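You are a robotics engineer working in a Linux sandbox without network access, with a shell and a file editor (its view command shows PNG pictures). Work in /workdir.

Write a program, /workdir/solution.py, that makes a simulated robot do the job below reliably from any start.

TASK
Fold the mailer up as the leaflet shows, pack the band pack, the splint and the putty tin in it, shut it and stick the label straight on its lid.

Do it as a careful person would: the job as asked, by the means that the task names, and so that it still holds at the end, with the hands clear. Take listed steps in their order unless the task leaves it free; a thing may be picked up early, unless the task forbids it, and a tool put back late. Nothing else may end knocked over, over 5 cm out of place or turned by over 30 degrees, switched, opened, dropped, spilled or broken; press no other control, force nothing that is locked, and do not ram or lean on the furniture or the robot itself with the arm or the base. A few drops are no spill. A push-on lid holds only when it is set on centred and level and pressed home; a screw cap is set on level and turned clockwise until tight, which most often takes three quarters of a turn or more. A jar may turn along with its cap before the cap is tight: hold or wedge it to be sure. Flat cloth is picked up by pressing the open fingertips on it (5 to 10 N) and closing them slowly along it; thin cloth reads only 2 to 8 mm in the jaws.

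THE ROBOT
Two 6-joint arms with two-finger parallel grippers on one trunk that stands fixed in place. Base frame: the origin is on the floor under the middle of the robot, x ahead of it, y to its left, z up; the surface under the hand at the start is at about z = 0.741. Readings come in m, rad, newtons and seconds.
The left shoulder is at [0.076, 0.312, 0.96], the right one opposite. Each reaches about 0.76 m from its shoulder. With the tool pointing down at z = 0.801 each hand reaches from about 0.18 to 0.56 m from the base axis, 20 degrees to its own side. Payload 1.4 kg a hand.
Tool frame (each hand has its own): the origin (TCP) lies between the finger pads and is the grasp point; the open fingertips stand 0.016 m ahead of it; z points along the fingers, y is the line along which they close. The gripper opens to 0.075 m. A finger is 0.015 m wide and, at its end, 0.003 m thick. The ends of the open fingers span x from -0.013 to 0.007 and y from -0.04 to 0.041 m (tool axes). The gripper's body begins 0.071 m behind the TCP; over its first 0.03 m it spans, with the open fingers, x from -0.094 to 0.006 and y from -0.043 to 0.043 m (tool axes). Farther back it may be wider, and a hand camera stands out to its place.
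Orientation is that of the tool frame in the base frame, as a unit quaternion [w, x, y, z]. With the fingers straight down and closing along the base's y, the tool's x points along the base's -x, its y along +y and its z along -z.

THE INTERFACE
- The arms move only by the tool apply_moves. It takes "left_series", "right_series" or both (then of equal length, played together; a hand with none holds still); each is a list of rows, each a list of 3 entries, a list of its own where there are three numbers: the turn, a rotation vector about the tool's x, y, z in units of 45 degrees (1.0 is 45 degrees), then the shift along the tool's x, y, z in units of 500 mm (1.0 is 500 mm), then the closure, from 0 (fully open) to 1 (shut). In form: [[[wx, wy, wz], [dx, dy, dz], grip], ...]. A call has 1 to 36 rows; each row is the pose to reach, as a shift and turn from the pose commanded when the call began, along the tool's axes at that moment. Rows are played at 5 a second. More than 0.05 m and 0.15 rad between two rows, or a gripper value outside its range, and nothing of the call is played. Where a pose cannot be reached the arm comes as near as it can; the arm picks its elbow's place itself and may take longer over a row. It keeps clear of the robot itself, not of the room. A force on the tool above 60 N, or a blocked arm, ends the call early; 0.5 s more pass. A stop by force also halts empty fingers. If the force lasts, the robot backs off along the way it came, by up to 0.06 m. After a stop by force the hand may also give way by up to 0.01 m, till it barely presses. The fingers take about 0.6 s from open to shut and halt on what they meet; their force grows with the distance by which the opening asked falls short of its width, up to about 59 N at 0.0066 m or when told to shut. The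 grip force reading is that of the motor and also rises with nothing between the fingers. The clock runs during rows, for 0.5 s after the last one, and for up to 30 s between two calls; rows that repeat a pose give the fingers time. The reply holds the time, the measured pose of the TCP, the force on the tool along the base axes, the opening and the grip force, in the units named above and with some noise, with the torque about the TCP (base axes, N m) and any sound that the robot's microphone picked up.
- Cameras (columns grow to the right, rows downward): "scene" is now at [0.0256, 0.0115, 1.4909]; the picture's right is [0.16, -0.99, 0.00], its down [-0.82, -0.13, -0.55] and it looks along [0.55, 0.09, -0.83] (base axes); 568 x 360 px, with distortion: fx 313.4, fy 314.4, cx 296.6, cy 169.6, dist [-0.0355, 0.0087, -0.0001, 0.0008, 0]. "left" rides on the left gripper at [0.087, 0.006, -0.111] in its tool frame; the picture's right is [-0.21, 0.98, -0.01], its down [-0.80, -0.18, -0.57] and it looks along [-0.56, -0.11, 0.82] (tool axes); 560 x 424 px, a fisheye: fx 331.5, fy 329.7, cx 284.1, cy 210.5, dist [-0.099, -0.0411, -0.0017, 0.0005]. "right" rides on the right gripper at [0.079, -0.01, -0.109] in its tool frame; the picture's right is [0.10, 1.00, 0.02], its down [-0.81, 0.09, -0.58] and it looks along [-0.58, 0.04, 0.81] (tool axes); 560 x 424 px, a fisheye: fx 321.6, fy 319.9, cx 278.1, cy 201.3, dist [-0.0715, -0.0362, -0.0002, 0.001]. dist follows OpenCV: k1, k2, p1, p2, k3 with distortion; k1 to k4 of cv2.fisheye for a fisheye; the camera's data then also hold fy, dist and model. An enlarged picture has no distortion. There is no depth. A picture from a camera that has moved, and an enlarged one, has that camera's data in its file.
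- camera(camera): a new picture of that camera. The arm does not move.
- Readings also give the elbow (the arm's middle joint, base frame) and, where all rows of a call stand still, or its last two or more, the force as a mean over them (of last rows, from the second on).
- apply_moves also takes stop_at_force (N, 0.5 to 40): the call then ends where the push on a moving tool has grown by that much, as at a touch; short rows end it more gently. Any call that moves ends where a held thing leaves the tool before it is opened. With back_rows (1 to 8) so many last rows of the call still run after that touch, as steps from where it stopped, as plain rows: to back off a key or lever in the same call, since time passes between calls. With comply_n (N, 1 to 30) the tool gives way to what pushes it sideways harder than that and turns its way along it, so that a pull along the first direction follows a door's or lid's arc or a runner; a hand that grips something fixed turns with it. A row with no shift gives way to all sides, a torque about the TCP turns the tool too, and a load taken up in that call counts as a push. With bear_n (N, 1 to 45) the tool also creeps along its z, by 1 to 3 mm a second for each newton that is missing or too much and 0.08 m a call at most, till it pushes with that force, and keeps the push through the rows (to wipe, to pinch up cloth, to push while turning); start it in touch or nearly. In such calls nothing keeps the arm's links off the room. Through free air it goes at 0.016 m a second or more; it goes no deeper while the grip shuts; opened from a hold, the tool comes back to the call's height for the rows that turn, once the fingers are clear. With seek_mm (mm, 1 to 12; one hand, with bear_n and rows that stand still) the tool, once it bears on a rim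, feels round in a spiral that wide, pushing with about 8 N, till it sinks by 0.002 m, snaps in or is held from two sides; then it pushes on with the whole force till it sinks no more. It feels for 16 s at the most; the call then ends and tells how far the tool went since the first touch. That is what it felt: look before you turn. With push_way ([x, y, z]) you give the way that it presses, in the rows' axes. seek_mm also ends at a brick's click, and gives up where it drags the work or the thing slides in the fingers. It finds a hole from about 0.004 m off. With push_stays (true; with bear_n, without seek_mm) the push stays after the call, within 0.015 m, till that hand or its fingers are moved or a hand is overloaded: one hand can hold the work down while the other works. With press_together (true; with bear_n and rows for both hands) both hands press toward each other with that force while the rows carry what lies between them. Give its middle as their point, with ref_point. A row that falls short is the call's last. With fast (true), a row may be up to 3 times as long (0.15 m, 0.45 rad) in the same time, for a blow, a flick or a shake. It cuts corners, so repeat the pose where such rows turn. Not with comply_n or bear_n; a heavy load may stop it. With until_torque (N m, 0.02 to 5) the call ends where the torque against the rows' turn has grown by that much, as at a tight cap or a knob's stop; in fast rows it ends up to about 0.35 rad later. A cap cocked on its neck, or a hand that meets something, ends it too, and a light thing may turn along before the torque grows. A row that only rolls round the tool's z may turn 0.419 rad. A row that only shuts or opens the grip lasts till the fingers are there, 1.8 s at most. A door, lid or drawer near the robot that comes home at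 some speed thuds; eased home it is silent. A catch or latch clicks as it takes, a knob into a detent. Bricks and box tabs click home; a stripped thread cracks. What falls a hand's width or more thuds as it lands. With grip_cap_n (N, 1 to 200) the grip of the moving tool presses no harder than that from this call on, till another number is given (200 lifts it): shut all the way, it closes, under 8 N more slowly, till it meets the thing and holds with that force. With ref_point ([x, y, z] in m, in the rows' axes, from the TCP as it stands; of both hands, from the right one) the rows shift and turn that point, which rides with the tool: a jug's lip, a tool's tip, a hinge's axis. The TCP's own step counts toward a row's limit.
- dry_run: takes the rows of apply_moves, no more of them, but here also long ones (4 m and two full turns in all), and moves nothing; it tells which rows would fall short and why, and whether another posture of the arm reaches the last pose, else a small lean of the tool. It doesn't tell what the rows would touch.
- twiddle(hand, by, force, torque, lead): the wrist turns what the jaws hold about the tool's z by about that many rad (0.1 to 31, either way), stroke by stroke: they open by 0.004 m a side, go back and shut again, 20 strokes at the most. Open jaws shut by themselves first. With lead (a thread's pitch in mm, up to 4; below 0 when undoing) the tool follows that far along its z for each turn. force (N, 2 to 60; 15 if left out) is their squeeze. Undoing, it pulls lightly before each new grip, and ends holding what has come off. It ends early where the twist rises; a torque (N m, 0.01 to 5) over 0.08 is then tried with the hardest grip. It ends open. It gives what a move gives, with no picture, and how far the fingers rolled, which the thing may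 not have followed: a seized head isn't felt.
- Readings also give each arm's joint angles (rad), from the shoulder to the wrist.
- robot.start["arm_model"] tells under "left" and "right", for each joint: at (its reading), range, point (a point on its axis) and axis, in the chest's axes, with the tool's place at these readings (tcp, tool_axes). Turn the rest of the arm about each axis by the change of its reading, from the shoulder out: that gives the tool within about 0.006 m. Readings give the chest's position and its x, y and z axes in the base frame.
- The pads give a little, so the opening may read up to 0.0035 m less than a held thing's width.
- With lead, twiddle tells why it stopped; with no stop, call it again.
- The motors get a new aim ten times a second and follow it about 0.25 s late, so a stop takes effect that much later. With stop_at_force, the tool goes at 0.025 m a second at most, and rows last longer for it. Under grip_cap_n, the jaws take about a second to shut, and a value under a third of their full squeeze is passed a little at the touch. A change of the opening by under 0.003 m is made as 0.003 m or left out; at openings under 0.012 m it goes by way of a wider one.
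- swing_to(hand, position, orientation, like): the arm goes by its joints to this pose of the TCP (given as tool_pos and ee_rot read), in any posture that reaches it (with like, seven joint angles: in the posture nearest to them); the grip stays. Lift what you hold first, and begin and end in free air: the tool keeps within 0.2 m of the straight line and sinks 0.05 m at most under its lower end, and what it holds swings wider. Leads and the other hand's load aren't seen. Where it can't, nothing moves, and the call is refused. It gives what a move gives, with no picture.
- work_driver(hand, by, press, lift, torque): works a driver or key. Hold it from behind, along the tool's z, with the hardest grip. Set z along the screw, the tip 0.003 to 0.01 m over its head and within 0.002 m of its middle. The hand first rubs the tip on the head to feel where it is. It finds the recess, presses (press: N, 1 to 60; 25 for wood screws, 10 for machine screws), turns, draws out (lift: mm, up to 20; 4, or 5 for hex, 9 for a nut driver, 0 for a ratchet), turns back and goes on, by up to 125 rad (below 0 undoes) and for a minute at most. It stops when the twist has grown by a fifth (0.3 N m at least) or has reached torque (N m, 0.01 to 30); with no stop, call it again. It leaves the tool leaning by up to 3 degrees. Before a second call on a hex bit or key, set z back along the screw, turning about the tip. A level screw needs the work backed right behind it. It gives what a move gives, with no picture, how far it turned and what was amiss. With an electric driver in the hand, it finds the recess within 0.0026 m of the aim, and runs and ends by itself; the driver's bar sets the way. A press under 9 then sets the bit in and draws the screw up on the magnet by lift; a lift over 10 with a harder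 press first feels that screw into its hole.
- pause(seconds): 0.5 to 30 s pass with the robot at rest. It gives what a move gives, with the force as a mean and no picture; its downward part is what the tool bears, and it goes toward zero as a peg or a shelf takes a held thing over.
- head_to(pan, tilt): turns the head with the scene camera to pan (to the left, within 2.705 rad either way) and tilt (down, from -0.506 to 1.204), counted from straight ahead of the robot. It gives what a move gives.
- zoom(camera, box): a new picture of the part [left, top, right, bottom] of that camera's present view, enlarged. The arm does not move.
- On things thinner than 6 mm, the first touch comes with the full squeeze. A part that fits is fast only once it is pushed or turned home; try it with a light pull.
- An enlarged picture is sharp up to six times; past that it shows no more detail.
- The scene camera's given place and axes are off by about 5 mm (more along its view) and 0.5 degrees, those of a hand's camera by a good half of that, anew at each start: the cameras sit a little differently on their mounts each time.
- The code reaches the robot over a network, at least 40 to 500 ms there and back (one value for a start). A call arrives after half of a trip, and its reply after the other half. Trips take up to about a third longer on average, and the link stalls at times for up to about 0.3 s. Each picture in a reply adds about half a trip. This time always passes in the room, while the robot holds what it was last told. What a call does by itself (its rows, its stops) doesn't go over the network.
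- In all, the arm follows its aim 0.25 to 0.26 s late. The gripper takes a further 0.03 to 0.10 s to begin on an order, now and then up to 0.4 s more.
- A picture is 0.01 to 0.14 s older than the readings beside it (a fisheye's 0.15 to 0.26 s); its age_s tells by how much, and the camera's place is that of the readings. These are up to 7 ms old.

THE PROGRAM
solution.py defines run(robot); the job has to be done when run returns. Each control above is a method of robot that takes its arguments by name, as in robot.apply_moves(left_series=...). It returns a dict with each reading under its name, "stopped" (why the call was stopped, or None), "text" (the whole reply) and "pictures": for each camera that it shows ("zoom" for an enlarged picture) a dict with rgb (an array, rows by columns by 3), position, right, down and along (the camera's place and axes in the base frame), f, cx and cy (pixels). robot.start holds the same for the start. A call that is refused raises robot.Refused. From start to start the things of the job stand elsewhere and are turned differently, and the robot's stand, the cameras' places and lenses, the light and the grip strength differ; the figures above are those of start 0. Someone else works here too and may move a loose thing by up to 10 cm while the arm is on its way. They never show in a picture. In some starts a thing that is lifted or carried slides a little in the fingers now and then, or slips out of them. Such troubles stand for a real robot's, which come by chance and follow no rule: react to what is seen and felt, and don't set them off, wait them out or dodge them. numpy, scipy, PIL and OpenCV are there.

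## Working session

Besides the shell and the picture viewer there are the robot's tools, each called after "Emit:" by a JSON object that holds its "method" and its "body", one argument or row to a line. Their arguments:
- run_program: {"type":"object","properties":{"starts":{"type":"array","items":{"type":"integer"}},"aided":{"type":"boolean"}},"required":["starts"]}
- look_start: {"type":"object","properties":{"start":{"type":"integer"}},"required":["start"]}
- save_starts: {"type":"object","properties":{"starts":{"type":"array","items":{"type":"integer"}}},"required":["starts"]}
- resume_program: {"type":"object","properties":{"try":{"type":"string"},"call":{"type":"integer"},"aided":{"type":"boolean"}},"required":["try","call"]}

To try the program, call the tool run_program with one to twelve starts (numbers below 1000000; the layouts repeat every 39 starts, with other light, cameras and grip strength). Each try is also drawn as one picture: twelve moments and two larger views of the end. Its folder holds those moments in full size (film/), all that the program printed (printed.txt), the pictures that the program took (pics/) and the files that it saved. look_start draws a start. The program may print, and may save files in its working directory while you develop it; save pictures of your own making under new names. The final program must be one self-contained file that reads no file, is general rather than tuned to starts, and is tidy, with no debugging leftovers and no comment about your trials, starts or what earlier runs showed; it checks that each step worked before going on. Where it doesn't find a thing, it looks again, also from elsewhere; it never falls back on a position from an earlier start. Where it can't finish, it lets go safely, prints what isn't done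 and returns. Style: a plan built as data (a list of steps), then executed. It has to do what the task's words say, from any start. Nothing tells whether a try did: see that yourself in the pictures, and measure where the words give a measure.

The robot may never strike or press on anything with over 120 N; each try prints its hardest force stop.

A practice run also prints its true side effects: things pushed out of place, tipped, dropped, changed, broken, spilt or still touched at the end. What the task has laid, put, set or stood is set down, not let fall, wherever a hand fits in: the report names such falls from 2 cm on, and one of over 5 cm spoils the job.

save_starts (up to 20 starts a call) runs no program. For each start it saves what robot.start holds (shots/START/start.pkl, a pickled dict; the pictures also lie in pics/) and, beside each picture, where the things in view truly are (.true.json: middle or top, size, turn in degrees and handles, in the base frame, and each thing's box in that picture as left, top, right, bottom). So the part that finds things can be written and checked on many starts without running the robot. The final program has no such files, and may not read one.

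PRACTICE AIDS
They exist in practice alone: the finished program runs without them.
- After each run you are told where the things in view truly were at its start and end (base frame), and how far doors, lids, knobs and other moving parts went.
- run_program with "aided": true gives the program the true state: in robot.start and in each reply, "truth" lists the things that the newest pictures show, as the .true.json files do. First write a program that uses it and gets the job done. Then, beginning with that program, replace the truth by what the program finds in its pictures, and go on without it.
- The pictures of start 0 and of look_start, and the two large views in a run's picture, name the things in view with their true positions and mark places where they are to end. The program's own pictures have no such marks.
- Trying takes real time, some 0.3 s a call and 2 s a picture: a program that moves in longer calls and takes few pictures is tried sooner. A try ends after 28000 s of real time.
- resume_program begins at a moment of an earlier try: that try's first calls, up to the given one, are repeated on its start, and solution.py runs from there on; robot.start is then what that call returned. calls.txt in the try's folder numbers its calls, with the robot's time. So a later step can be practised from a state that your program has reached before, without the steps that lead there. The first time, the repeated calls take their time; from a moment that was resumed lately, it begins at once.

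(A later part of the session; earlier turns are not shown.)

View /workdir/tmp/m.jpg

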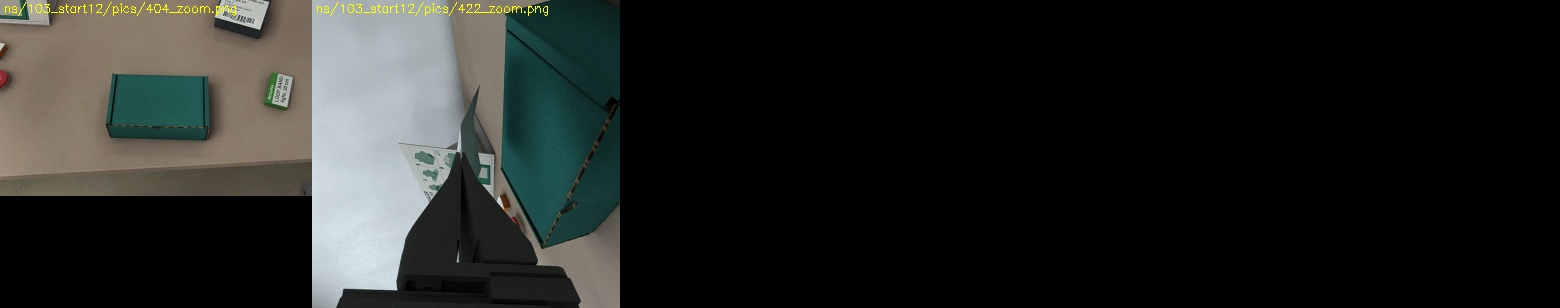

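```bash
cd /workdir && python3 - <<'E'
s=open('src/label.py').read()
a=s.index('        ((42, -28, 75)');b=s.index('def label_pressing')
s=s[:a]+'''        ((42, -11, 85), 32, 16), ((42, -11, 57), 32, 16), ((42, -23, 42), 32, 10), ((42, -29, 27), 32, 5),
        ((42, -32, 11), 32, 0), ((42, -28, 17), 32, 0, 14), ((62, -48, 29), 32, 0, 14))]


'''+s[b:]
s=s.replace('rot(EY * roll * DEG) @ rot(-EX * slope * DEG)','rot(-EX * slope * DEG) @ rot(EY * roll * DEG)')
open('src/label.py','w').write(s)
E
sh f.sh e48 12 | cut -c1-150; tail -n 22 runs/103*/calls.txt | cut -c1-50 | paste - - - -
```

```text
   plan z+1+9-1 x+9-1+0; z+1+9-1 x+9-1+0; z+0+8-3 x+9+0+0; z+0+8-3 x+9+0+0; z-2+8-4 x+8+1-3; z-2+8-4 x+9+1-3; z-2+7-5 x+9+2-1; z-2+7-5 x+9+2-1;
   plan z+3+2-8 x-4-7-3; z+3+2-8 x-4-7-3; z+3+2-8 x-4-7-3; z+3+2-8 x-4-7-3; z+3+2-8 x-4-7-3; z+3+2-8 x-4-7-3; z+3+2-8 x-4-7-3; z+3+2-8 x-4-7-3; z+3+2-
   plan z+3+2-8 x-4-7-3; z+3+2-8 x-4-7-3; z+3+2-8 x-4-7-3; z+3+2-8 x-4-7-3; z+3+2-8 x-4-7-3; z+3+2-8 x-4-7-3; z+3+2-8 x-4-7-3; z+3+2-8 x-4-7-3; z+3+2-
 cpu 1.4529078006744385
343 944.4 s pause	344 944.6 s zoom	345 946.0 s pause	346 946.2 s camera
347 946.6 s camera	348 947.0 s camera	349 952.6 s apply_moves	350 954.2 s apply_moves
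351 955.2 s apply_moves	352 956.1 s apply_moves	353 957.1 s apply_moves	354 958.4 s apply_moves
355 960.9 s apply_moves	356 962.4 s apply_moves	357 963.6 s apply_moves	358 964.7 s apply_moves
359 966.1 s apply_moves	360 971.7 s apply_moves	361 977.3 s apply_moves	362 977.5 s zoom
363 979.6 s apply_moves	364 980.5 s swing_to		
```

```bash
cd /workdir && sed -i 's/for k in range(4): go(lay/for k in range(5): go(lay/; s/for k in (4,5): go(lay/for k in (5,6): go(lay/' exp/e48.py && sh b.sh e48
```

```text
(no output)
```

Emit:
{"method": "resume_program", "body": {
  "try": "102_start12",
  "call": 344,
  "aided": true
}}

```text
start 12: the program ran to its end; ended at 1038 s after 44 calls; force stops 0; side effects: none; picture: runs/104_start12/film.png
truly, at the start (base frame, m): mailer middle [0.45, 0.119, 0.736], turned -84.0 degrees; band pack middle [0.473, -0.23, 0.743], turned -16.0 degrees; mailer inside top [0.454, 0.119, 0.737], turned -84.0 degrees; splint middle [0.573, 0.466, 0.744], turned 74.0 degrees; putty tin middle [0.482, 0.424, 0.743], turned 27.0 degrees; label middle [0.66, -0.149, 0.809], turned -109.0 degrees; mailer right front ear middle [0.372, -0.017, 0.736], turned to -0.0 degrees (shut 90.0, open 0.0); mailer right wall top middle [0.468, -0.05, 0.736], turned to 0.0 degrees (shut 90.0, open 0.0); mailer right inner wall middle [0.472, -0.084, 0.736], turned to 0.0 degrees (shut 90.0, open 0.0); mailer right outer wall middle [0.464, -0.015, 0.736], turned to 0.0 degrees (shut 90.0, open 0.0); mailer front wall middle [0.358, 0.109, 0.736], turned to 0.0 degrees (shut 90.0, open 0.0); mailer right back ear middle [0.555, 0.002, 0.736], turned to 0.0 degrees (shut 90.0, open 0.0); mailer back wall middle [0.543, 0.129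, 0.736], turned to -0.0 degrees (shut 90.0, open 0.0); mailer left front ear middle [0.346, 0.236, 0.736], turned to -0.0 degrees (shut 90.0, open 0.0); mailer left inner wall middle [0.429, 0.322, 0.736], turned to 0.0 degrees (shut 90.0, open 0.0); mailer right lid wing middle [0.647, 0.024, 0.736], turned to 0.0 degrees (shut 90.0, open 0.0)
truly, at the end (base frame, m): mailer middle [0.402, 0.065, 0.736], turned -88.0 degrees; band pack middle [0.473, -0.23, 0.743], turned -16.0 degrees; splint middle [0.573, 0.466, 0.744], turned 74.0 degrees; putty tin middle [0.482, 0.424, 0.743], turned 27.0 degrees; label middle [0.404, 0.046, 0.817], turned -92.0 degrees; mailer left wall top middle [0.398, 0.165, 0.799], turned to 80.6 degrees (shut 90.0, open 0.0); mailer left front ear middle [0.364, 0.164, 0.766], turned to 89.5 degrees (shut 90.0, open 0.0); mailer left lid wing middle [0.394, 0.152, 0.793], turned to 101.8 degrees (shut 90.0, open 0.0); mailer left outer wall middle [0.398, 0.168, 0.767], turned to 89.6 degrees (shut 90.0, open 0.0); mailer left inner wall middle [0.398, 0.161, 0.769], turned to 98.6 degrees (shut 90.0, open 0.0); mailer tuck flap middle [0.345, 0.063, 0.802], turned to 101.6 degrees (shut 90.0, open 0.0); mailer lid middle [0.404, 0.065, 0.814], turned to 73.4 degrees (shut 90.0, open 0.0)
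truly, parts that move: mailer right front ear turns from 90 (shut) to 0 (open) degrees: -0 at the start, -0 to 89.6 on the way, 89.6 at the end; mailer right wall top turns from 90 (shut) to 0 (open) degrees: 0 at the start, 0 to 78.7 on the way, 78.7 at the end; mailer right inner wall turns from 90 (shut) to 0 (open) degrees: 0 at the start, 0 to 100.5 on the way, 100.5 at the end; mailer right outer wall turns from 90 (shut) to 0 (open) degrees: 0 at the start, 0 to 89.7 on the way, 89.7 at the end; mailer front wall turns from 90 (shut) to 0 (open) degrees: 0 at the start, 0 to 89.4 on the way, 89.4 at the end; mailer right back ear turns from 90 (shut) to 0 (open) degrees: 0 at the start, 0 to 0 on the way, 0 at the end; mailer back wall turns from 90 (shut) to 0 (open) degrees: -0 at the start, -0 to 91.2 on the way, 91.2 at the end; mailer left front ear turns from 90 (shut) to 0 (open) degrees: -0 at the start, -0 to 89.5 on the way, 89.5 at the end
```

```bash
cd /workdir && N=24 W=150 sh l.sh 6 0.47 12 | grep -v plan | sed 's/feeder.*//' | paste - -
```

```text
0 tip [57 -16 147] F [0 -0 -1]	      label  [0.422, 0.022, 0.862] -92.0 44 [0.825, 0.898] 
1 tip [56 -16 118] F [0 -3 2]	      label  [0.423, 0.023, 0.834] -92.0 40 [0.8, 0.867] 
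2 tip [56 -28 103] F [-0 -1 2]	      label  [0.417, 0.022, 0.823] -93.0 28 [0.8, 0.847] 
3 tip [57 -35 87] F [-1 0 1]	      label  [0.413, 0.022, 0.816] -94.0 7 [0.803, 0.829] 
4 tip [55 -36 79] F [-2 -3 3]	      label  [0.412, 0.024, 0.81] -92.0 2 [0.801, 0.82] 
pressed tip [8 -2 66] F [0 -1 7]	      label  [0.408, 0.025, 0.805] -91.0 3 [0.795, 0.814] 
5 tip [56 -33 79] F [-0 -0 -1]	      label  [0.408, 0.025, 0.805] -91.0 3 [0.795, 0.814] 
6 tip [77 -53 92] F [1 1 -1]	      label  [0.406, 0.025, 0.798] -91.0 3 [0.795, 0.8] 
[1006s]   1/1 lag[-1 -5 -6]: l tip[14 5 89] F[2 5 -2] o0  	      label  [0.405, 0.025, 0.799] -91.0 1 [0.798, 0.801] 
   MOVED [1033s] [-1 17 0] 0.0 ['run', 'run', 'go', 'play', 'move', 'play']	pressed tip [-21 -26 88] F [4 -2 -1]
      label  [0.403, 0.045, 0.813] -91.0 12 [0.802, 0.823] 	      label  [0.404, 0.046, 0.817] -92.0 15 [0.803, 0.83] 
```

View /workdir/tmp/m.jpg

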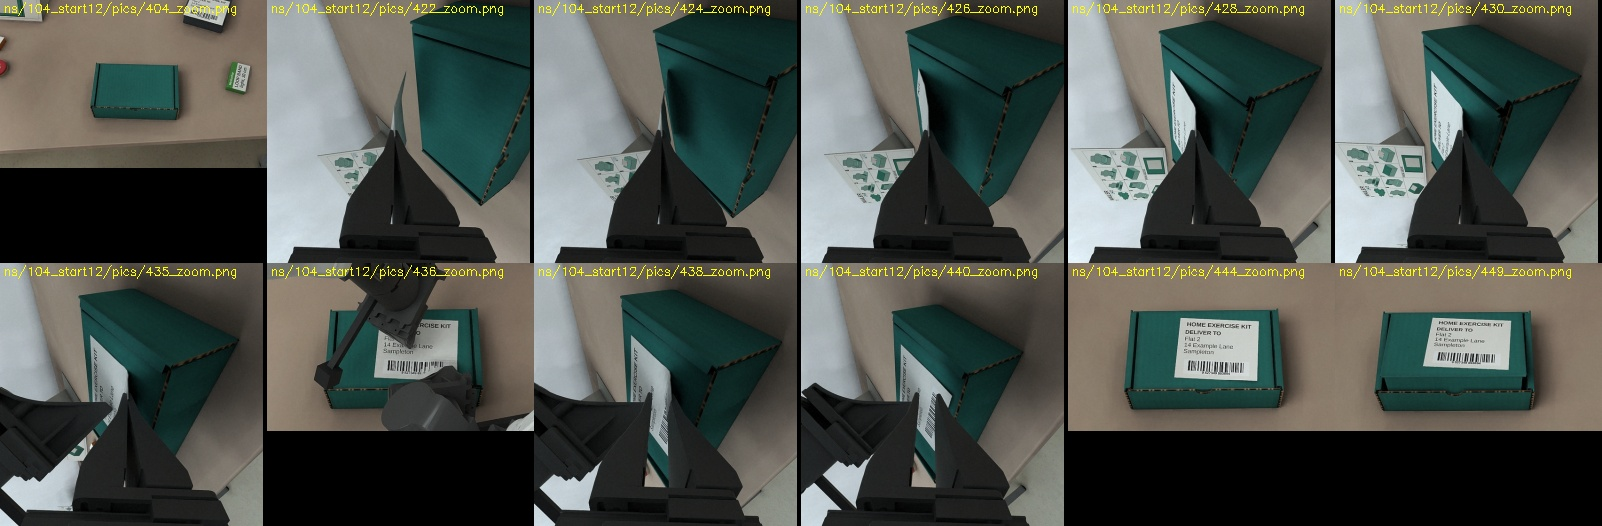

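```bash
cd /workdir && tail -n 12 runs/104*/calls.txt | cut -c1-50 | paste - - - -; cp exp/lab.py exp/e49.py; cat >> exp/e49.py <<'E'
@guarded
def run(robot):
    b=shut_bench(robot);h='left'
    def go(s,k):
        _play(b,s);t=TRUTH['label'];m=TRUTH['mailer']
        log(k,b.tip(h),b.arms[h].force,'lid',TRUE_ANGLES['lid'],TRUE_ANGLES['tuck'],TRUE_ANGLES['back'],TRUE_ANGLES['front'],t['foot_top_z'],m['centre'][:2])
    shot(b,(0,0,60),70)
    p=b.begin(b.plan(h,label_pressing(h,[(36,30),(36,0),(36,-30)])))
    for k in range(len(p.stops)):
        if k%5 in(1,3): go(p[max(0,k-(2 if k%5==1 else 1)):k+1],k)
    like = near(2, (0.3, 0.2, -1), 45)
    p=b.begin(b.plan(h,[touch((-20,-48,65+z),EZ,like,force=-f*EZ,without=('lid','tuck'),speed=.05) for z,f in ((45,0),(8,0),(3,1),(0,2),(0,4),(0,0),(25,0),(0,3),(0,10),(0,16),(0,22),(0,3),(0,0),(25,0))]))
    for k in range(len(p.stops)): go(p[k:k+1],k)
    shot(b,(0,0,60),70)
E
sh f.sh e49 | cut -c1-100
```

```text
377 1001.9 s zoom	378 1004.0 s apply_moves	379 1004.2 s zoom	380 1006.1 s apply_moves
381 1010.9 s apply_moves	382 1015.0 s apply_moves	383 1015.2 s zoom	384 1020.4 s apply_moves
385 1026.9 s apply_moves	386 1033.4 s apply_moves	387 1037.2 s apply_moves	388 1037.4 s zoom
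   plan z+3+2-8 x-4-7-3; z+3+2-8 x-4-7-3; z+3+2-8 x-4-7-3; z+3+2-8 x-4-7-3; z+3+2-8 x-4-7-3; z+3+2-8
   plan z+1+1-9 x-6-6-2; z+1+1-9 x-6-6-2; z+1+1-9 x-6-6-2; z+1+1-9 x-6-6-2; z+1+1-9 x-6-6-2; z+1+1-9
 cpu 1.0214579105377197
```

Emit:
{"method": "resume_program", "body": {
  "try": "104_start12",
  "call": 383,
  "aided": true
}}

```text
start 12: the program ran to its end; ended at 1056 s after 27 calls; force stops 0; side effects: kit box lid is still touched; picture: runs/105_start12/film.png
truly, at the start (base frame, m): mailer middle [0.45, 0.119, 0.736], turned -84.0 degrees; band pack middle [0.473, -0.23, 0.743], turned -16.0 degrees; mailer inside top [0.454, 0.119, 0.737], turned -84.0 degrees; splint middle [0.573, 0.466, 0.744], turned 74.0 degrees; putty tin middle [0.482, 0.424, 0.743], turned 27.0 degrees; label middle [0.66, -0.149, 0.809], turned -109.0 degrees; mailer right front ear middle [0.372, -0.017, 0.736], turned to -0.0 degrees (shut 90.0, open 0.0); mailer right wall top middle [0.468, -0.05, 0.736], turned to 0.0 degrees (shut 90.0, open 0.0); mailer right inner wall middle [0.472, -0.084, 0.736], turned to 0.0 degrees (shut 90.0, open 0.0); mailer right outer wall middle [0.464, -0.015, 0.736], turned to 0.0 degrees (shut 90.0, open 0.0); mailer front wall middle [0.358, 0.109, 0.736], turned to 0.0 degrees (shut 90.0, open 0.0); mailer right back ear middle [0.555, 0.002, 0.736], turned to 0.0 degrees (shut 90.0, open 0.0); mailer back wall middle [0.543, 0.129, 0.736], turned to -0.0 degrees (shut 90.0, open 0.0); mailer left front ear middle [0.346, 0.236, 0.736], turned to -0.0 degrees (shut 90.0, open 0.0); mailer left inner wall middle [0.429, 0.322, 0.736], turned to 0.0 degrees (shut 90.0, open 0.0); mailer right lid wing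 middle [0.647, 0.024, 0.736], turned to 0.0 degrees (shut 90.0, open 0.0)
truly, at the end (base frame, m): mailer middle [0.411, 0.039, 0.736], turned -87.0 degrees; band pack middle [0.473, -0.23, 0.743], turned -16.0 degrees; splint middle [0.573, 0.466, 0.744], turned 74.0 degrees; putty tin middle [0.482, 0.424, 0.743], turned 27.0 degrees; label middle [0.413, 0.021, 0.813], turned -91.0 degrees; mailer tuck flap middle [0.353, 0.036, 0.795], turned to 99.9 degrees (shut 90.0, open 0.0); mailer lid middle [0.413, 0.039, 0.811], turned to 76.8 degrees (shut 90.0, open 0.0); mailer front wall middle [0.349, 0.036, 0.767], turned to 89.3 degrees (shut 90.0, open 0.0); mailer left lid wing middle [0.402, 0.126, 0.789], turned to 101.9 degrees (shut 90.0, open 0.0); mailer left wall top middle [0.406, 0.139, 0.799], turned to 80.6 degrees (shut 90.0, open 0.0); mailer left inner wall middle [0.406, 0.135, 0.769], turned to 98.6 degrees (shut 90.0, open 0.0); mailer left outer wall middle [0.406, 0.142, 0.767], turned to 89.6 degrees (shut 90.0, open 0.0); mailer right lid wing middle [0.412, -0.049, 0.789], turned to 101.0 degrees (shut 90.0, open 0.0); mailer back wall middle [0.472, 0.042, 0.767], turned to 91.2 degrees (shut 90.0, open 0.0); mailer right wall top middle [0.417, -0.061, 0.799], turned to 78.7 degrees (shut 90.0, open 0.0); mailer right front ear middle [0.382, -0.063, 0.766], turned to 89.6 degrees (shut 90.0, open 0.0)
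truly, parts that move: mailer right front ear turns from 90 (shut) to 0 (open) degrees: -0 at the start, -0 to 89.6 on the way, 89.6 at the end; mailer right wall top turns from 90 (shut) to 0 (open) degrees: 0 at the start, 0 to 78.7 on the way, 78.7 at the end; mailer right inner wall turns from 90 (shut) to 0 (open) degrees: 0 at the start, 0 to 100.5 on the way, 100.5 at the end; mailer right outer wall turns from 90 (shut) to 0 (open) degrees: 0 at the start, 0 to 89.7 on the way, 89.7 at the end; mailer front wall turns from 90 (shut) to 0 (open) degrees: 0 at the start, 0 to 89.4 on the way, 89.3 at the end; mailer right back ear turns from 90 (shut) to 0 (open) degrees: 0 at the start, 0 to 0 on the way, 0 at the end; mailer back wall turns from 90 (shut) to 0 (open) degrees: -0 at the start, -0 to 91.2 on the way, 91.2 at the end; mailer left front ear turns from 90 (shut) to 0 (open) degrees: -0 at the start, -0 to 89.6 on the way, 89.5 at the end
```

```bash
cd /workdir && N=30 W=150 sh l.sh 2 1 2 | grep -v plan
```

```text
1 [44 29 68] [-3 2 8] lid 91.4 98.4 91.2 89.4 [0.795, 0.8] [0.405, 0.044]
3 [45 30 82] [4 -2 -0] lid 90.0 98.4 91.2 89.4 [0.798, 0.801] [0.405, 0.044]
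6 [44 -4 66] [0 0 8] lid 91.4 98.4 91.2 89.4 [0.795, 0.8] [0.405, 0.044]
8 [48 3 82] [-1 1 -2] lid 90.0 98.5 91.2 89.4 [0.798, 0.801] [0.405, 0.044]
11 [43 -34 65] [-1 1 7] lid 91.4 98.5 91.2 89.4 [0.795, 0.8] [0.404, 0.045]
13 [49 -28 83] [-2 2 -0] lid 89.7 98.5 91.2 89.4 [0.798, 0.801] [0.404, 0.045]
0 [-24 -48 75] [0 -0 1] lid 89.7 98.5 91.2 89.4 [0.798, 0.801] [0.404, 0.045]
1 [-27 -51 68] [0 -0 1] lid 89.8 98.5 91.2 89.4 [0.798, 0.801] [0.404, 0.045]
2 [-27 -52 64] [-2 2 2] lid 91.3 98.5 91.2 89.4 [0.795, 0.8] [0.404, 0.046]
3 [-27 -52 64] [1 -1 4] lid 91.4 98.5 91.2 89.4 [0.795, 0.8] [0.404, 0.046]
4 [-22 -47 70] [3 -2 0] lid 90.0 98.5 91.2 89.4 [0.798, 0.801] [0.406, 0.044]
5 [-24 -47 94] [-0 1 -2] lid 90.0 98.5 91.2 89.4 [0.798, 0.801] [0.406, 0.044]
6 [-31 -54 67] [-2 1 6] lid 90.0 98.5 91.2 89.4 [0.798, 0.801] [0.406, 0.044]
7 [-33 -58 63] [0 0 8] lid 91.4 98.6 91.2 89.3 [0.796, 0.805] [0.404, 0.045]
8 [-34 -58 62] [0 0 15] lid 91.4 98.7 91.2 89.3 [0.795, 0.803] [0.404, 0.045]
9 [-36 -60 60] [1 1 20] lid 91.5 98.9 91.2 89.3 [0.795, 0.801] [0.404, 0.045]
10 [-31 -54 64] [-0 0 2] lid 91.4 98.8 91.2 89.2 [0.795, 0.8] [0.405, 0.045]
   MOVED [1054s] [6 -5 0] 1.0 ['run', 'run', 'go', 'play', 'move', 'play']
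11 [-25 -48 69] [-1 1 1] lid 89.0 98.5 91.2 89.3 [0.8, 0.801] [0.411, 0.04]
12 [-24 -46 95] [0 -1 -1] lid 77.0 99.8 91.2 89.3 [0.802, 0.824] [0.411, 0.039]
```

```bash
cd /workdir && python3 - <<'E'
s=open('src/label.py').read()
s=s[:s.index('def label_pressing')]+'''def label_pressing():
    """Stops that press the label on, spot by spot, with the shut fingertips."""
    spots = [(x, y) for row, y in enumerate((29, 0, -25)) for x in (-31, 0, 33)[::1 if row % 2 else -1]]
    return [touch(LABEL_SEAT[:3, 3] / MM + (x, y, high), EZ, near(2, (-0.3, 0.2, -1), 35), force=-press * EZ,
                  without=("lid",)) for x, y in spots for high, press in ((16, 0), (1, 0), (0, 7), (0, 7), (16, 0))]


def stick_label(bench, attempt):
    """The left hand keeps the lid down, which the glue would else draw open."""
    peeling = label_peeling(inverse(bench.mailer) @ bench.label)
    stroke = bench.plan("right", peeling + label_laying())
    laying, pressing = stroke[len(peeling):], bench.plan("right", label_pressing())
    bench.play(bench.begin(stroke)[:1])
    bench.home_in("right", stroke.poses[1])
    bench.rig.grip("right", 1)
    bench.play(stroke[3:len(peeling)])
    bench.hold([(-74, y) for y in (-20, 0)], laying, pressing, press=6, height=66)
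    bench.play(laying[:1])
    bench.home_in("right", laying.poses[0])
    bench.play(laying[1:-2])
    bench.rig.wait(2)
    bench.play(laying[-2:-1])
    bench.play(laying[-1:])
    bench.play(bench.begin(pressing))
'''
open('src/label.py','w').write(s)
s=open('src/work.py').read()
s=s.replace("def hold(self, spots, *strokes, press=22):","def hold(self, spots, *strokes, press=22, height=3):").replace("touch((*spot, 3), EZ, like) for","touch((*spot, height), EZ, like) for")
s=s.replace("        self.things = {}\n","        self.things = {}\n        self.items = {}\n        self.label = None\n")
open('src/work.py','w').write(s)
E
cat > src/pack.py <<'E'


# ---------------------------------------------------------------- packing

TIN = "putty tin"
GRIP_TILTS = np.arange(-24, 73, 8)


@dataclass
class Item:
    place: np.ndarray  # under its middle, x along its long side
    size: np.ndarray


def gripping(name, places, opening, high=0, **more):
    """A stop with the fingers across a thing's width, for each of some places (mailer's frame) where it may lie."""
    headings = np.arange(0, 360, 15 if name == TIN else 180)
    turns = rot(np.outer(headings, EZ) * DEG)[:, None] @ rot(np.outer(GRIP_TILTS, -EY) * DEG) @ axes(-EZ, -EX)
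    poses = (np.reshape(places, (-1, 1, 4, 4)) @ touch((0, 0, 3), EZ, turns=turns.reshape(-1, 3, 3)).poses).reshape(-1, 4, 4)
    tilts = np.resize(GRIP_TILTS, len(poses))
    return Stop(pose(None, high * MM * EZ) @ poses, ((tilts - 25) / 60) ** 2, closure=closure_for(opening),
                without=(name,), grasps=1e3 * tilts, **more)


def carrying(bench, name, places, spare):
    """Stops that take a thing up, set it down at one of the places and let go by so many mm."""
    item = bench.items[name]
    here, width = inverse(bench.mailer) @ item.place, item.size[1] / MM
    wide, loose = min(75, width + 28), min(75, width + spare)
    return [gripping(name, here, wide, 60), gripping(name, here, wide), gripping(name, here, width, 95),
            gripping(name, places, width, 90), gripping(name, places, width, 24), gripping(name, places, width, speed=0.03),
            gripping(name, places, loose), gripping(name, places, loose, 24, speed=0.04), gripping(name, places, loose, 85)]


def seats(bench, name):
    """Where a thing may lie in the box: the cartons at its ends, clear of the wings, and the tin between them.

    A carton goes in with its outer edge raised, which keeps the thick part of the finger off the side wall.
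    """
    others = [(inverse(bench.mailer) @ item.place, item.size[1]) for other, item in bench.items.items()
              if other != name and is_packed(bench, other)]
    if name == TIN:
        return [level(np.mean([T[0, 3] - math.copysign(width / 2, T[0, 3]) for T, width in others] or [0]), 0, CARD, 0)]
    width = bench.items[name].size[1]
    return [about((s * (0.077 - width), 0, CARD), -s * 14 * DEG * EY) @ level(s * (0.077 - width / 2), 0.005, CARD, math.pi / 2)
            for s in (1, -1) if all(s * T[0, 3] < 0.02 for T, _ in others)]


def is_packed(bench, name):
    x, y, _ = (inverse(bench.mailer) @ bench.items[name].place)[:3, 3]
    return abs(x) < 0.09 and abs(y) < 0.055


def carry(bench, name, choices, spare):
    strokes = []
    for hand in HANDS:
        with contextlib.suppress(Trouble):
            strokes.append(bench.plan(hand, *(carrying(bench, name, places, spare) for places in choices)))
    if not strokes:
        raise Trouble(f"no hand can take the {name} there")
    stroke = min(strokes, key=lambda stroke: gap(stroke.poses[0], PARKED[stroke.hand])[0])
    hand, rig = stroke.hand, bench.rig
    bench.play(bench.begin(stroke)[:1])
    bench.home_in(hand, stroke.poses[1], 1.5 * MM)
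    rig.grip(hand, 1, grip_cap_n=10)
    held = Stroke(hand, [replace(stop, closure=1) for stop in stroke.stops], stroke.poses)
    bench.play(held[2:3])
    del bench.things[name]
    bench.play(bench.begin(held[3:5]))
    bench.home_in(hand, stroke.poses[4])
    drift = pose(None, apply(bench.arms[hand].aim, TIP) - apply(stroke.poses[4], TIP))
    stroke.poses[5:] = drift @ stroke.poses[5:]
    bench.play(held[5:6])
    rig.grip(hand, stroke.stops[6].closure, grip_cap_n=200)
    bench.play(stroke[7:])


def pack(bench, attempt, name):
    carry(bench, name, seats(bench, name), 7)
E
sed -i 's#src/shut.py#src/pack.py src/shut.py#' b.sh
python3 - <<'E'
s=open('/workdir/exp/dev.py').read()
s=s.replace("t=TRUTH[n];b.things[n]=box_points(level(*t['centre'][:2],t['foot_top_z'][0],t['yaw']*DEG),t['size'])","t=TRUTH[n];b.items[n]=Item(level(*t['centre'][:2],t['foot_top_z'][0],t['yaw']*DEG),np.array(t['size']));b.things[n]=box_points(b.items[n].place,t['size'])")
s=s.replace("    if 'label' in TRUTH and 'feeder' not in b.things:\n","    if 'label' in TRUTH: t=TRUTH['label'];b.label=level(*t['centre'],t['yaw']*DEG)\n    if 'label' in TRUTH and 'feeder' not in b.things:\n")
open('/workdir/exp/dev.py','w').write(s)
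E
cat > exp/e50.py <<'E'
def items(b):
    log('   items',' '.join(f"{n[:4]}{apply(inverse(true_mailer()),TRUTH[n]['centre'])*1e3} {TRUTH[n]['yaw']-TRUTH['mailer']['yaw']:.0f} t{TRUTH[n]['tilt']}" for n in b.items))
@guarded
def run(robot):
    b=stored_bench(robot,TRAY+'Lw=17');WHY[0]=0
    for n in ('band pack','splint','putty tin'):
        try: pack(b,0,n)
        except Trouble as e: log('Trouble',e)
        if FAKE: b.items[n].place=b.mailer@seats(b,n)[0]
        look(b,n);items(b)
E
sh f.sh e50 | cut -c1-200; python3 - <<'E'
import json,numpy as np
R=[]
for st in range(40):
    T={}
    for c in ['scene','right','left']:
        for t in json.load(open(f'/workdir/shots/{st}/pics/000_{c}.true.json'))['things']: T[t['name']]=t
    R.append(T['band pack']['size']+T['splint']['size']+T['putty tin']['size'][1:]+T['mailer']['size'][:2]+T['label']['size'][:2]+[T['label']['centre'][2]-T['mailer']['foot_top_z'][0],T['mailer']['foot_top_z'][0]])
R=np.array(R)*1e3;print(R.min(0),R.max(0),np.sort(R[:,1]+R[:,4]+R[:,6]).round(),sep='\n')
E
```

```text
   plan z+1+5-8 x-2-7-5; z+1+5-8 x-2-7-5; z-2+5-7 x-1-8-5; z-2+5-7 x-1-8-5; z-2+5-7 x-1-8-5;
Trouble no hand can take the splint there
   plan z+0+5-8 x+0-8-5; z+0+5-8 x+0-8-5; z+0+5-8 x+0-8-5; z+0+5-8 x+0-8-5; z+0+5-8 x+0-8-5;
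 cpu 0.563565731048584
[ 78.  46.  18.  65.  39.  17.  48.  18. 206. 123. 110.  92.  75. 731.]
[ 84.  50.  19.  76.  45.  19.  56.  20. 206. 123. 110.  92.  75. 749.]
[134. 135. 136. 137. 137. 138. 138. 138. 138. 138. 139. 139. 139. 139.
 139. 140. 141. 142. 142. 142. 142. 143. 143. 143. 143. 144. 144. 144.
 144. 144. 145. 145. 145. 145. 146. 147. 148. 148. 149. 149.]
```

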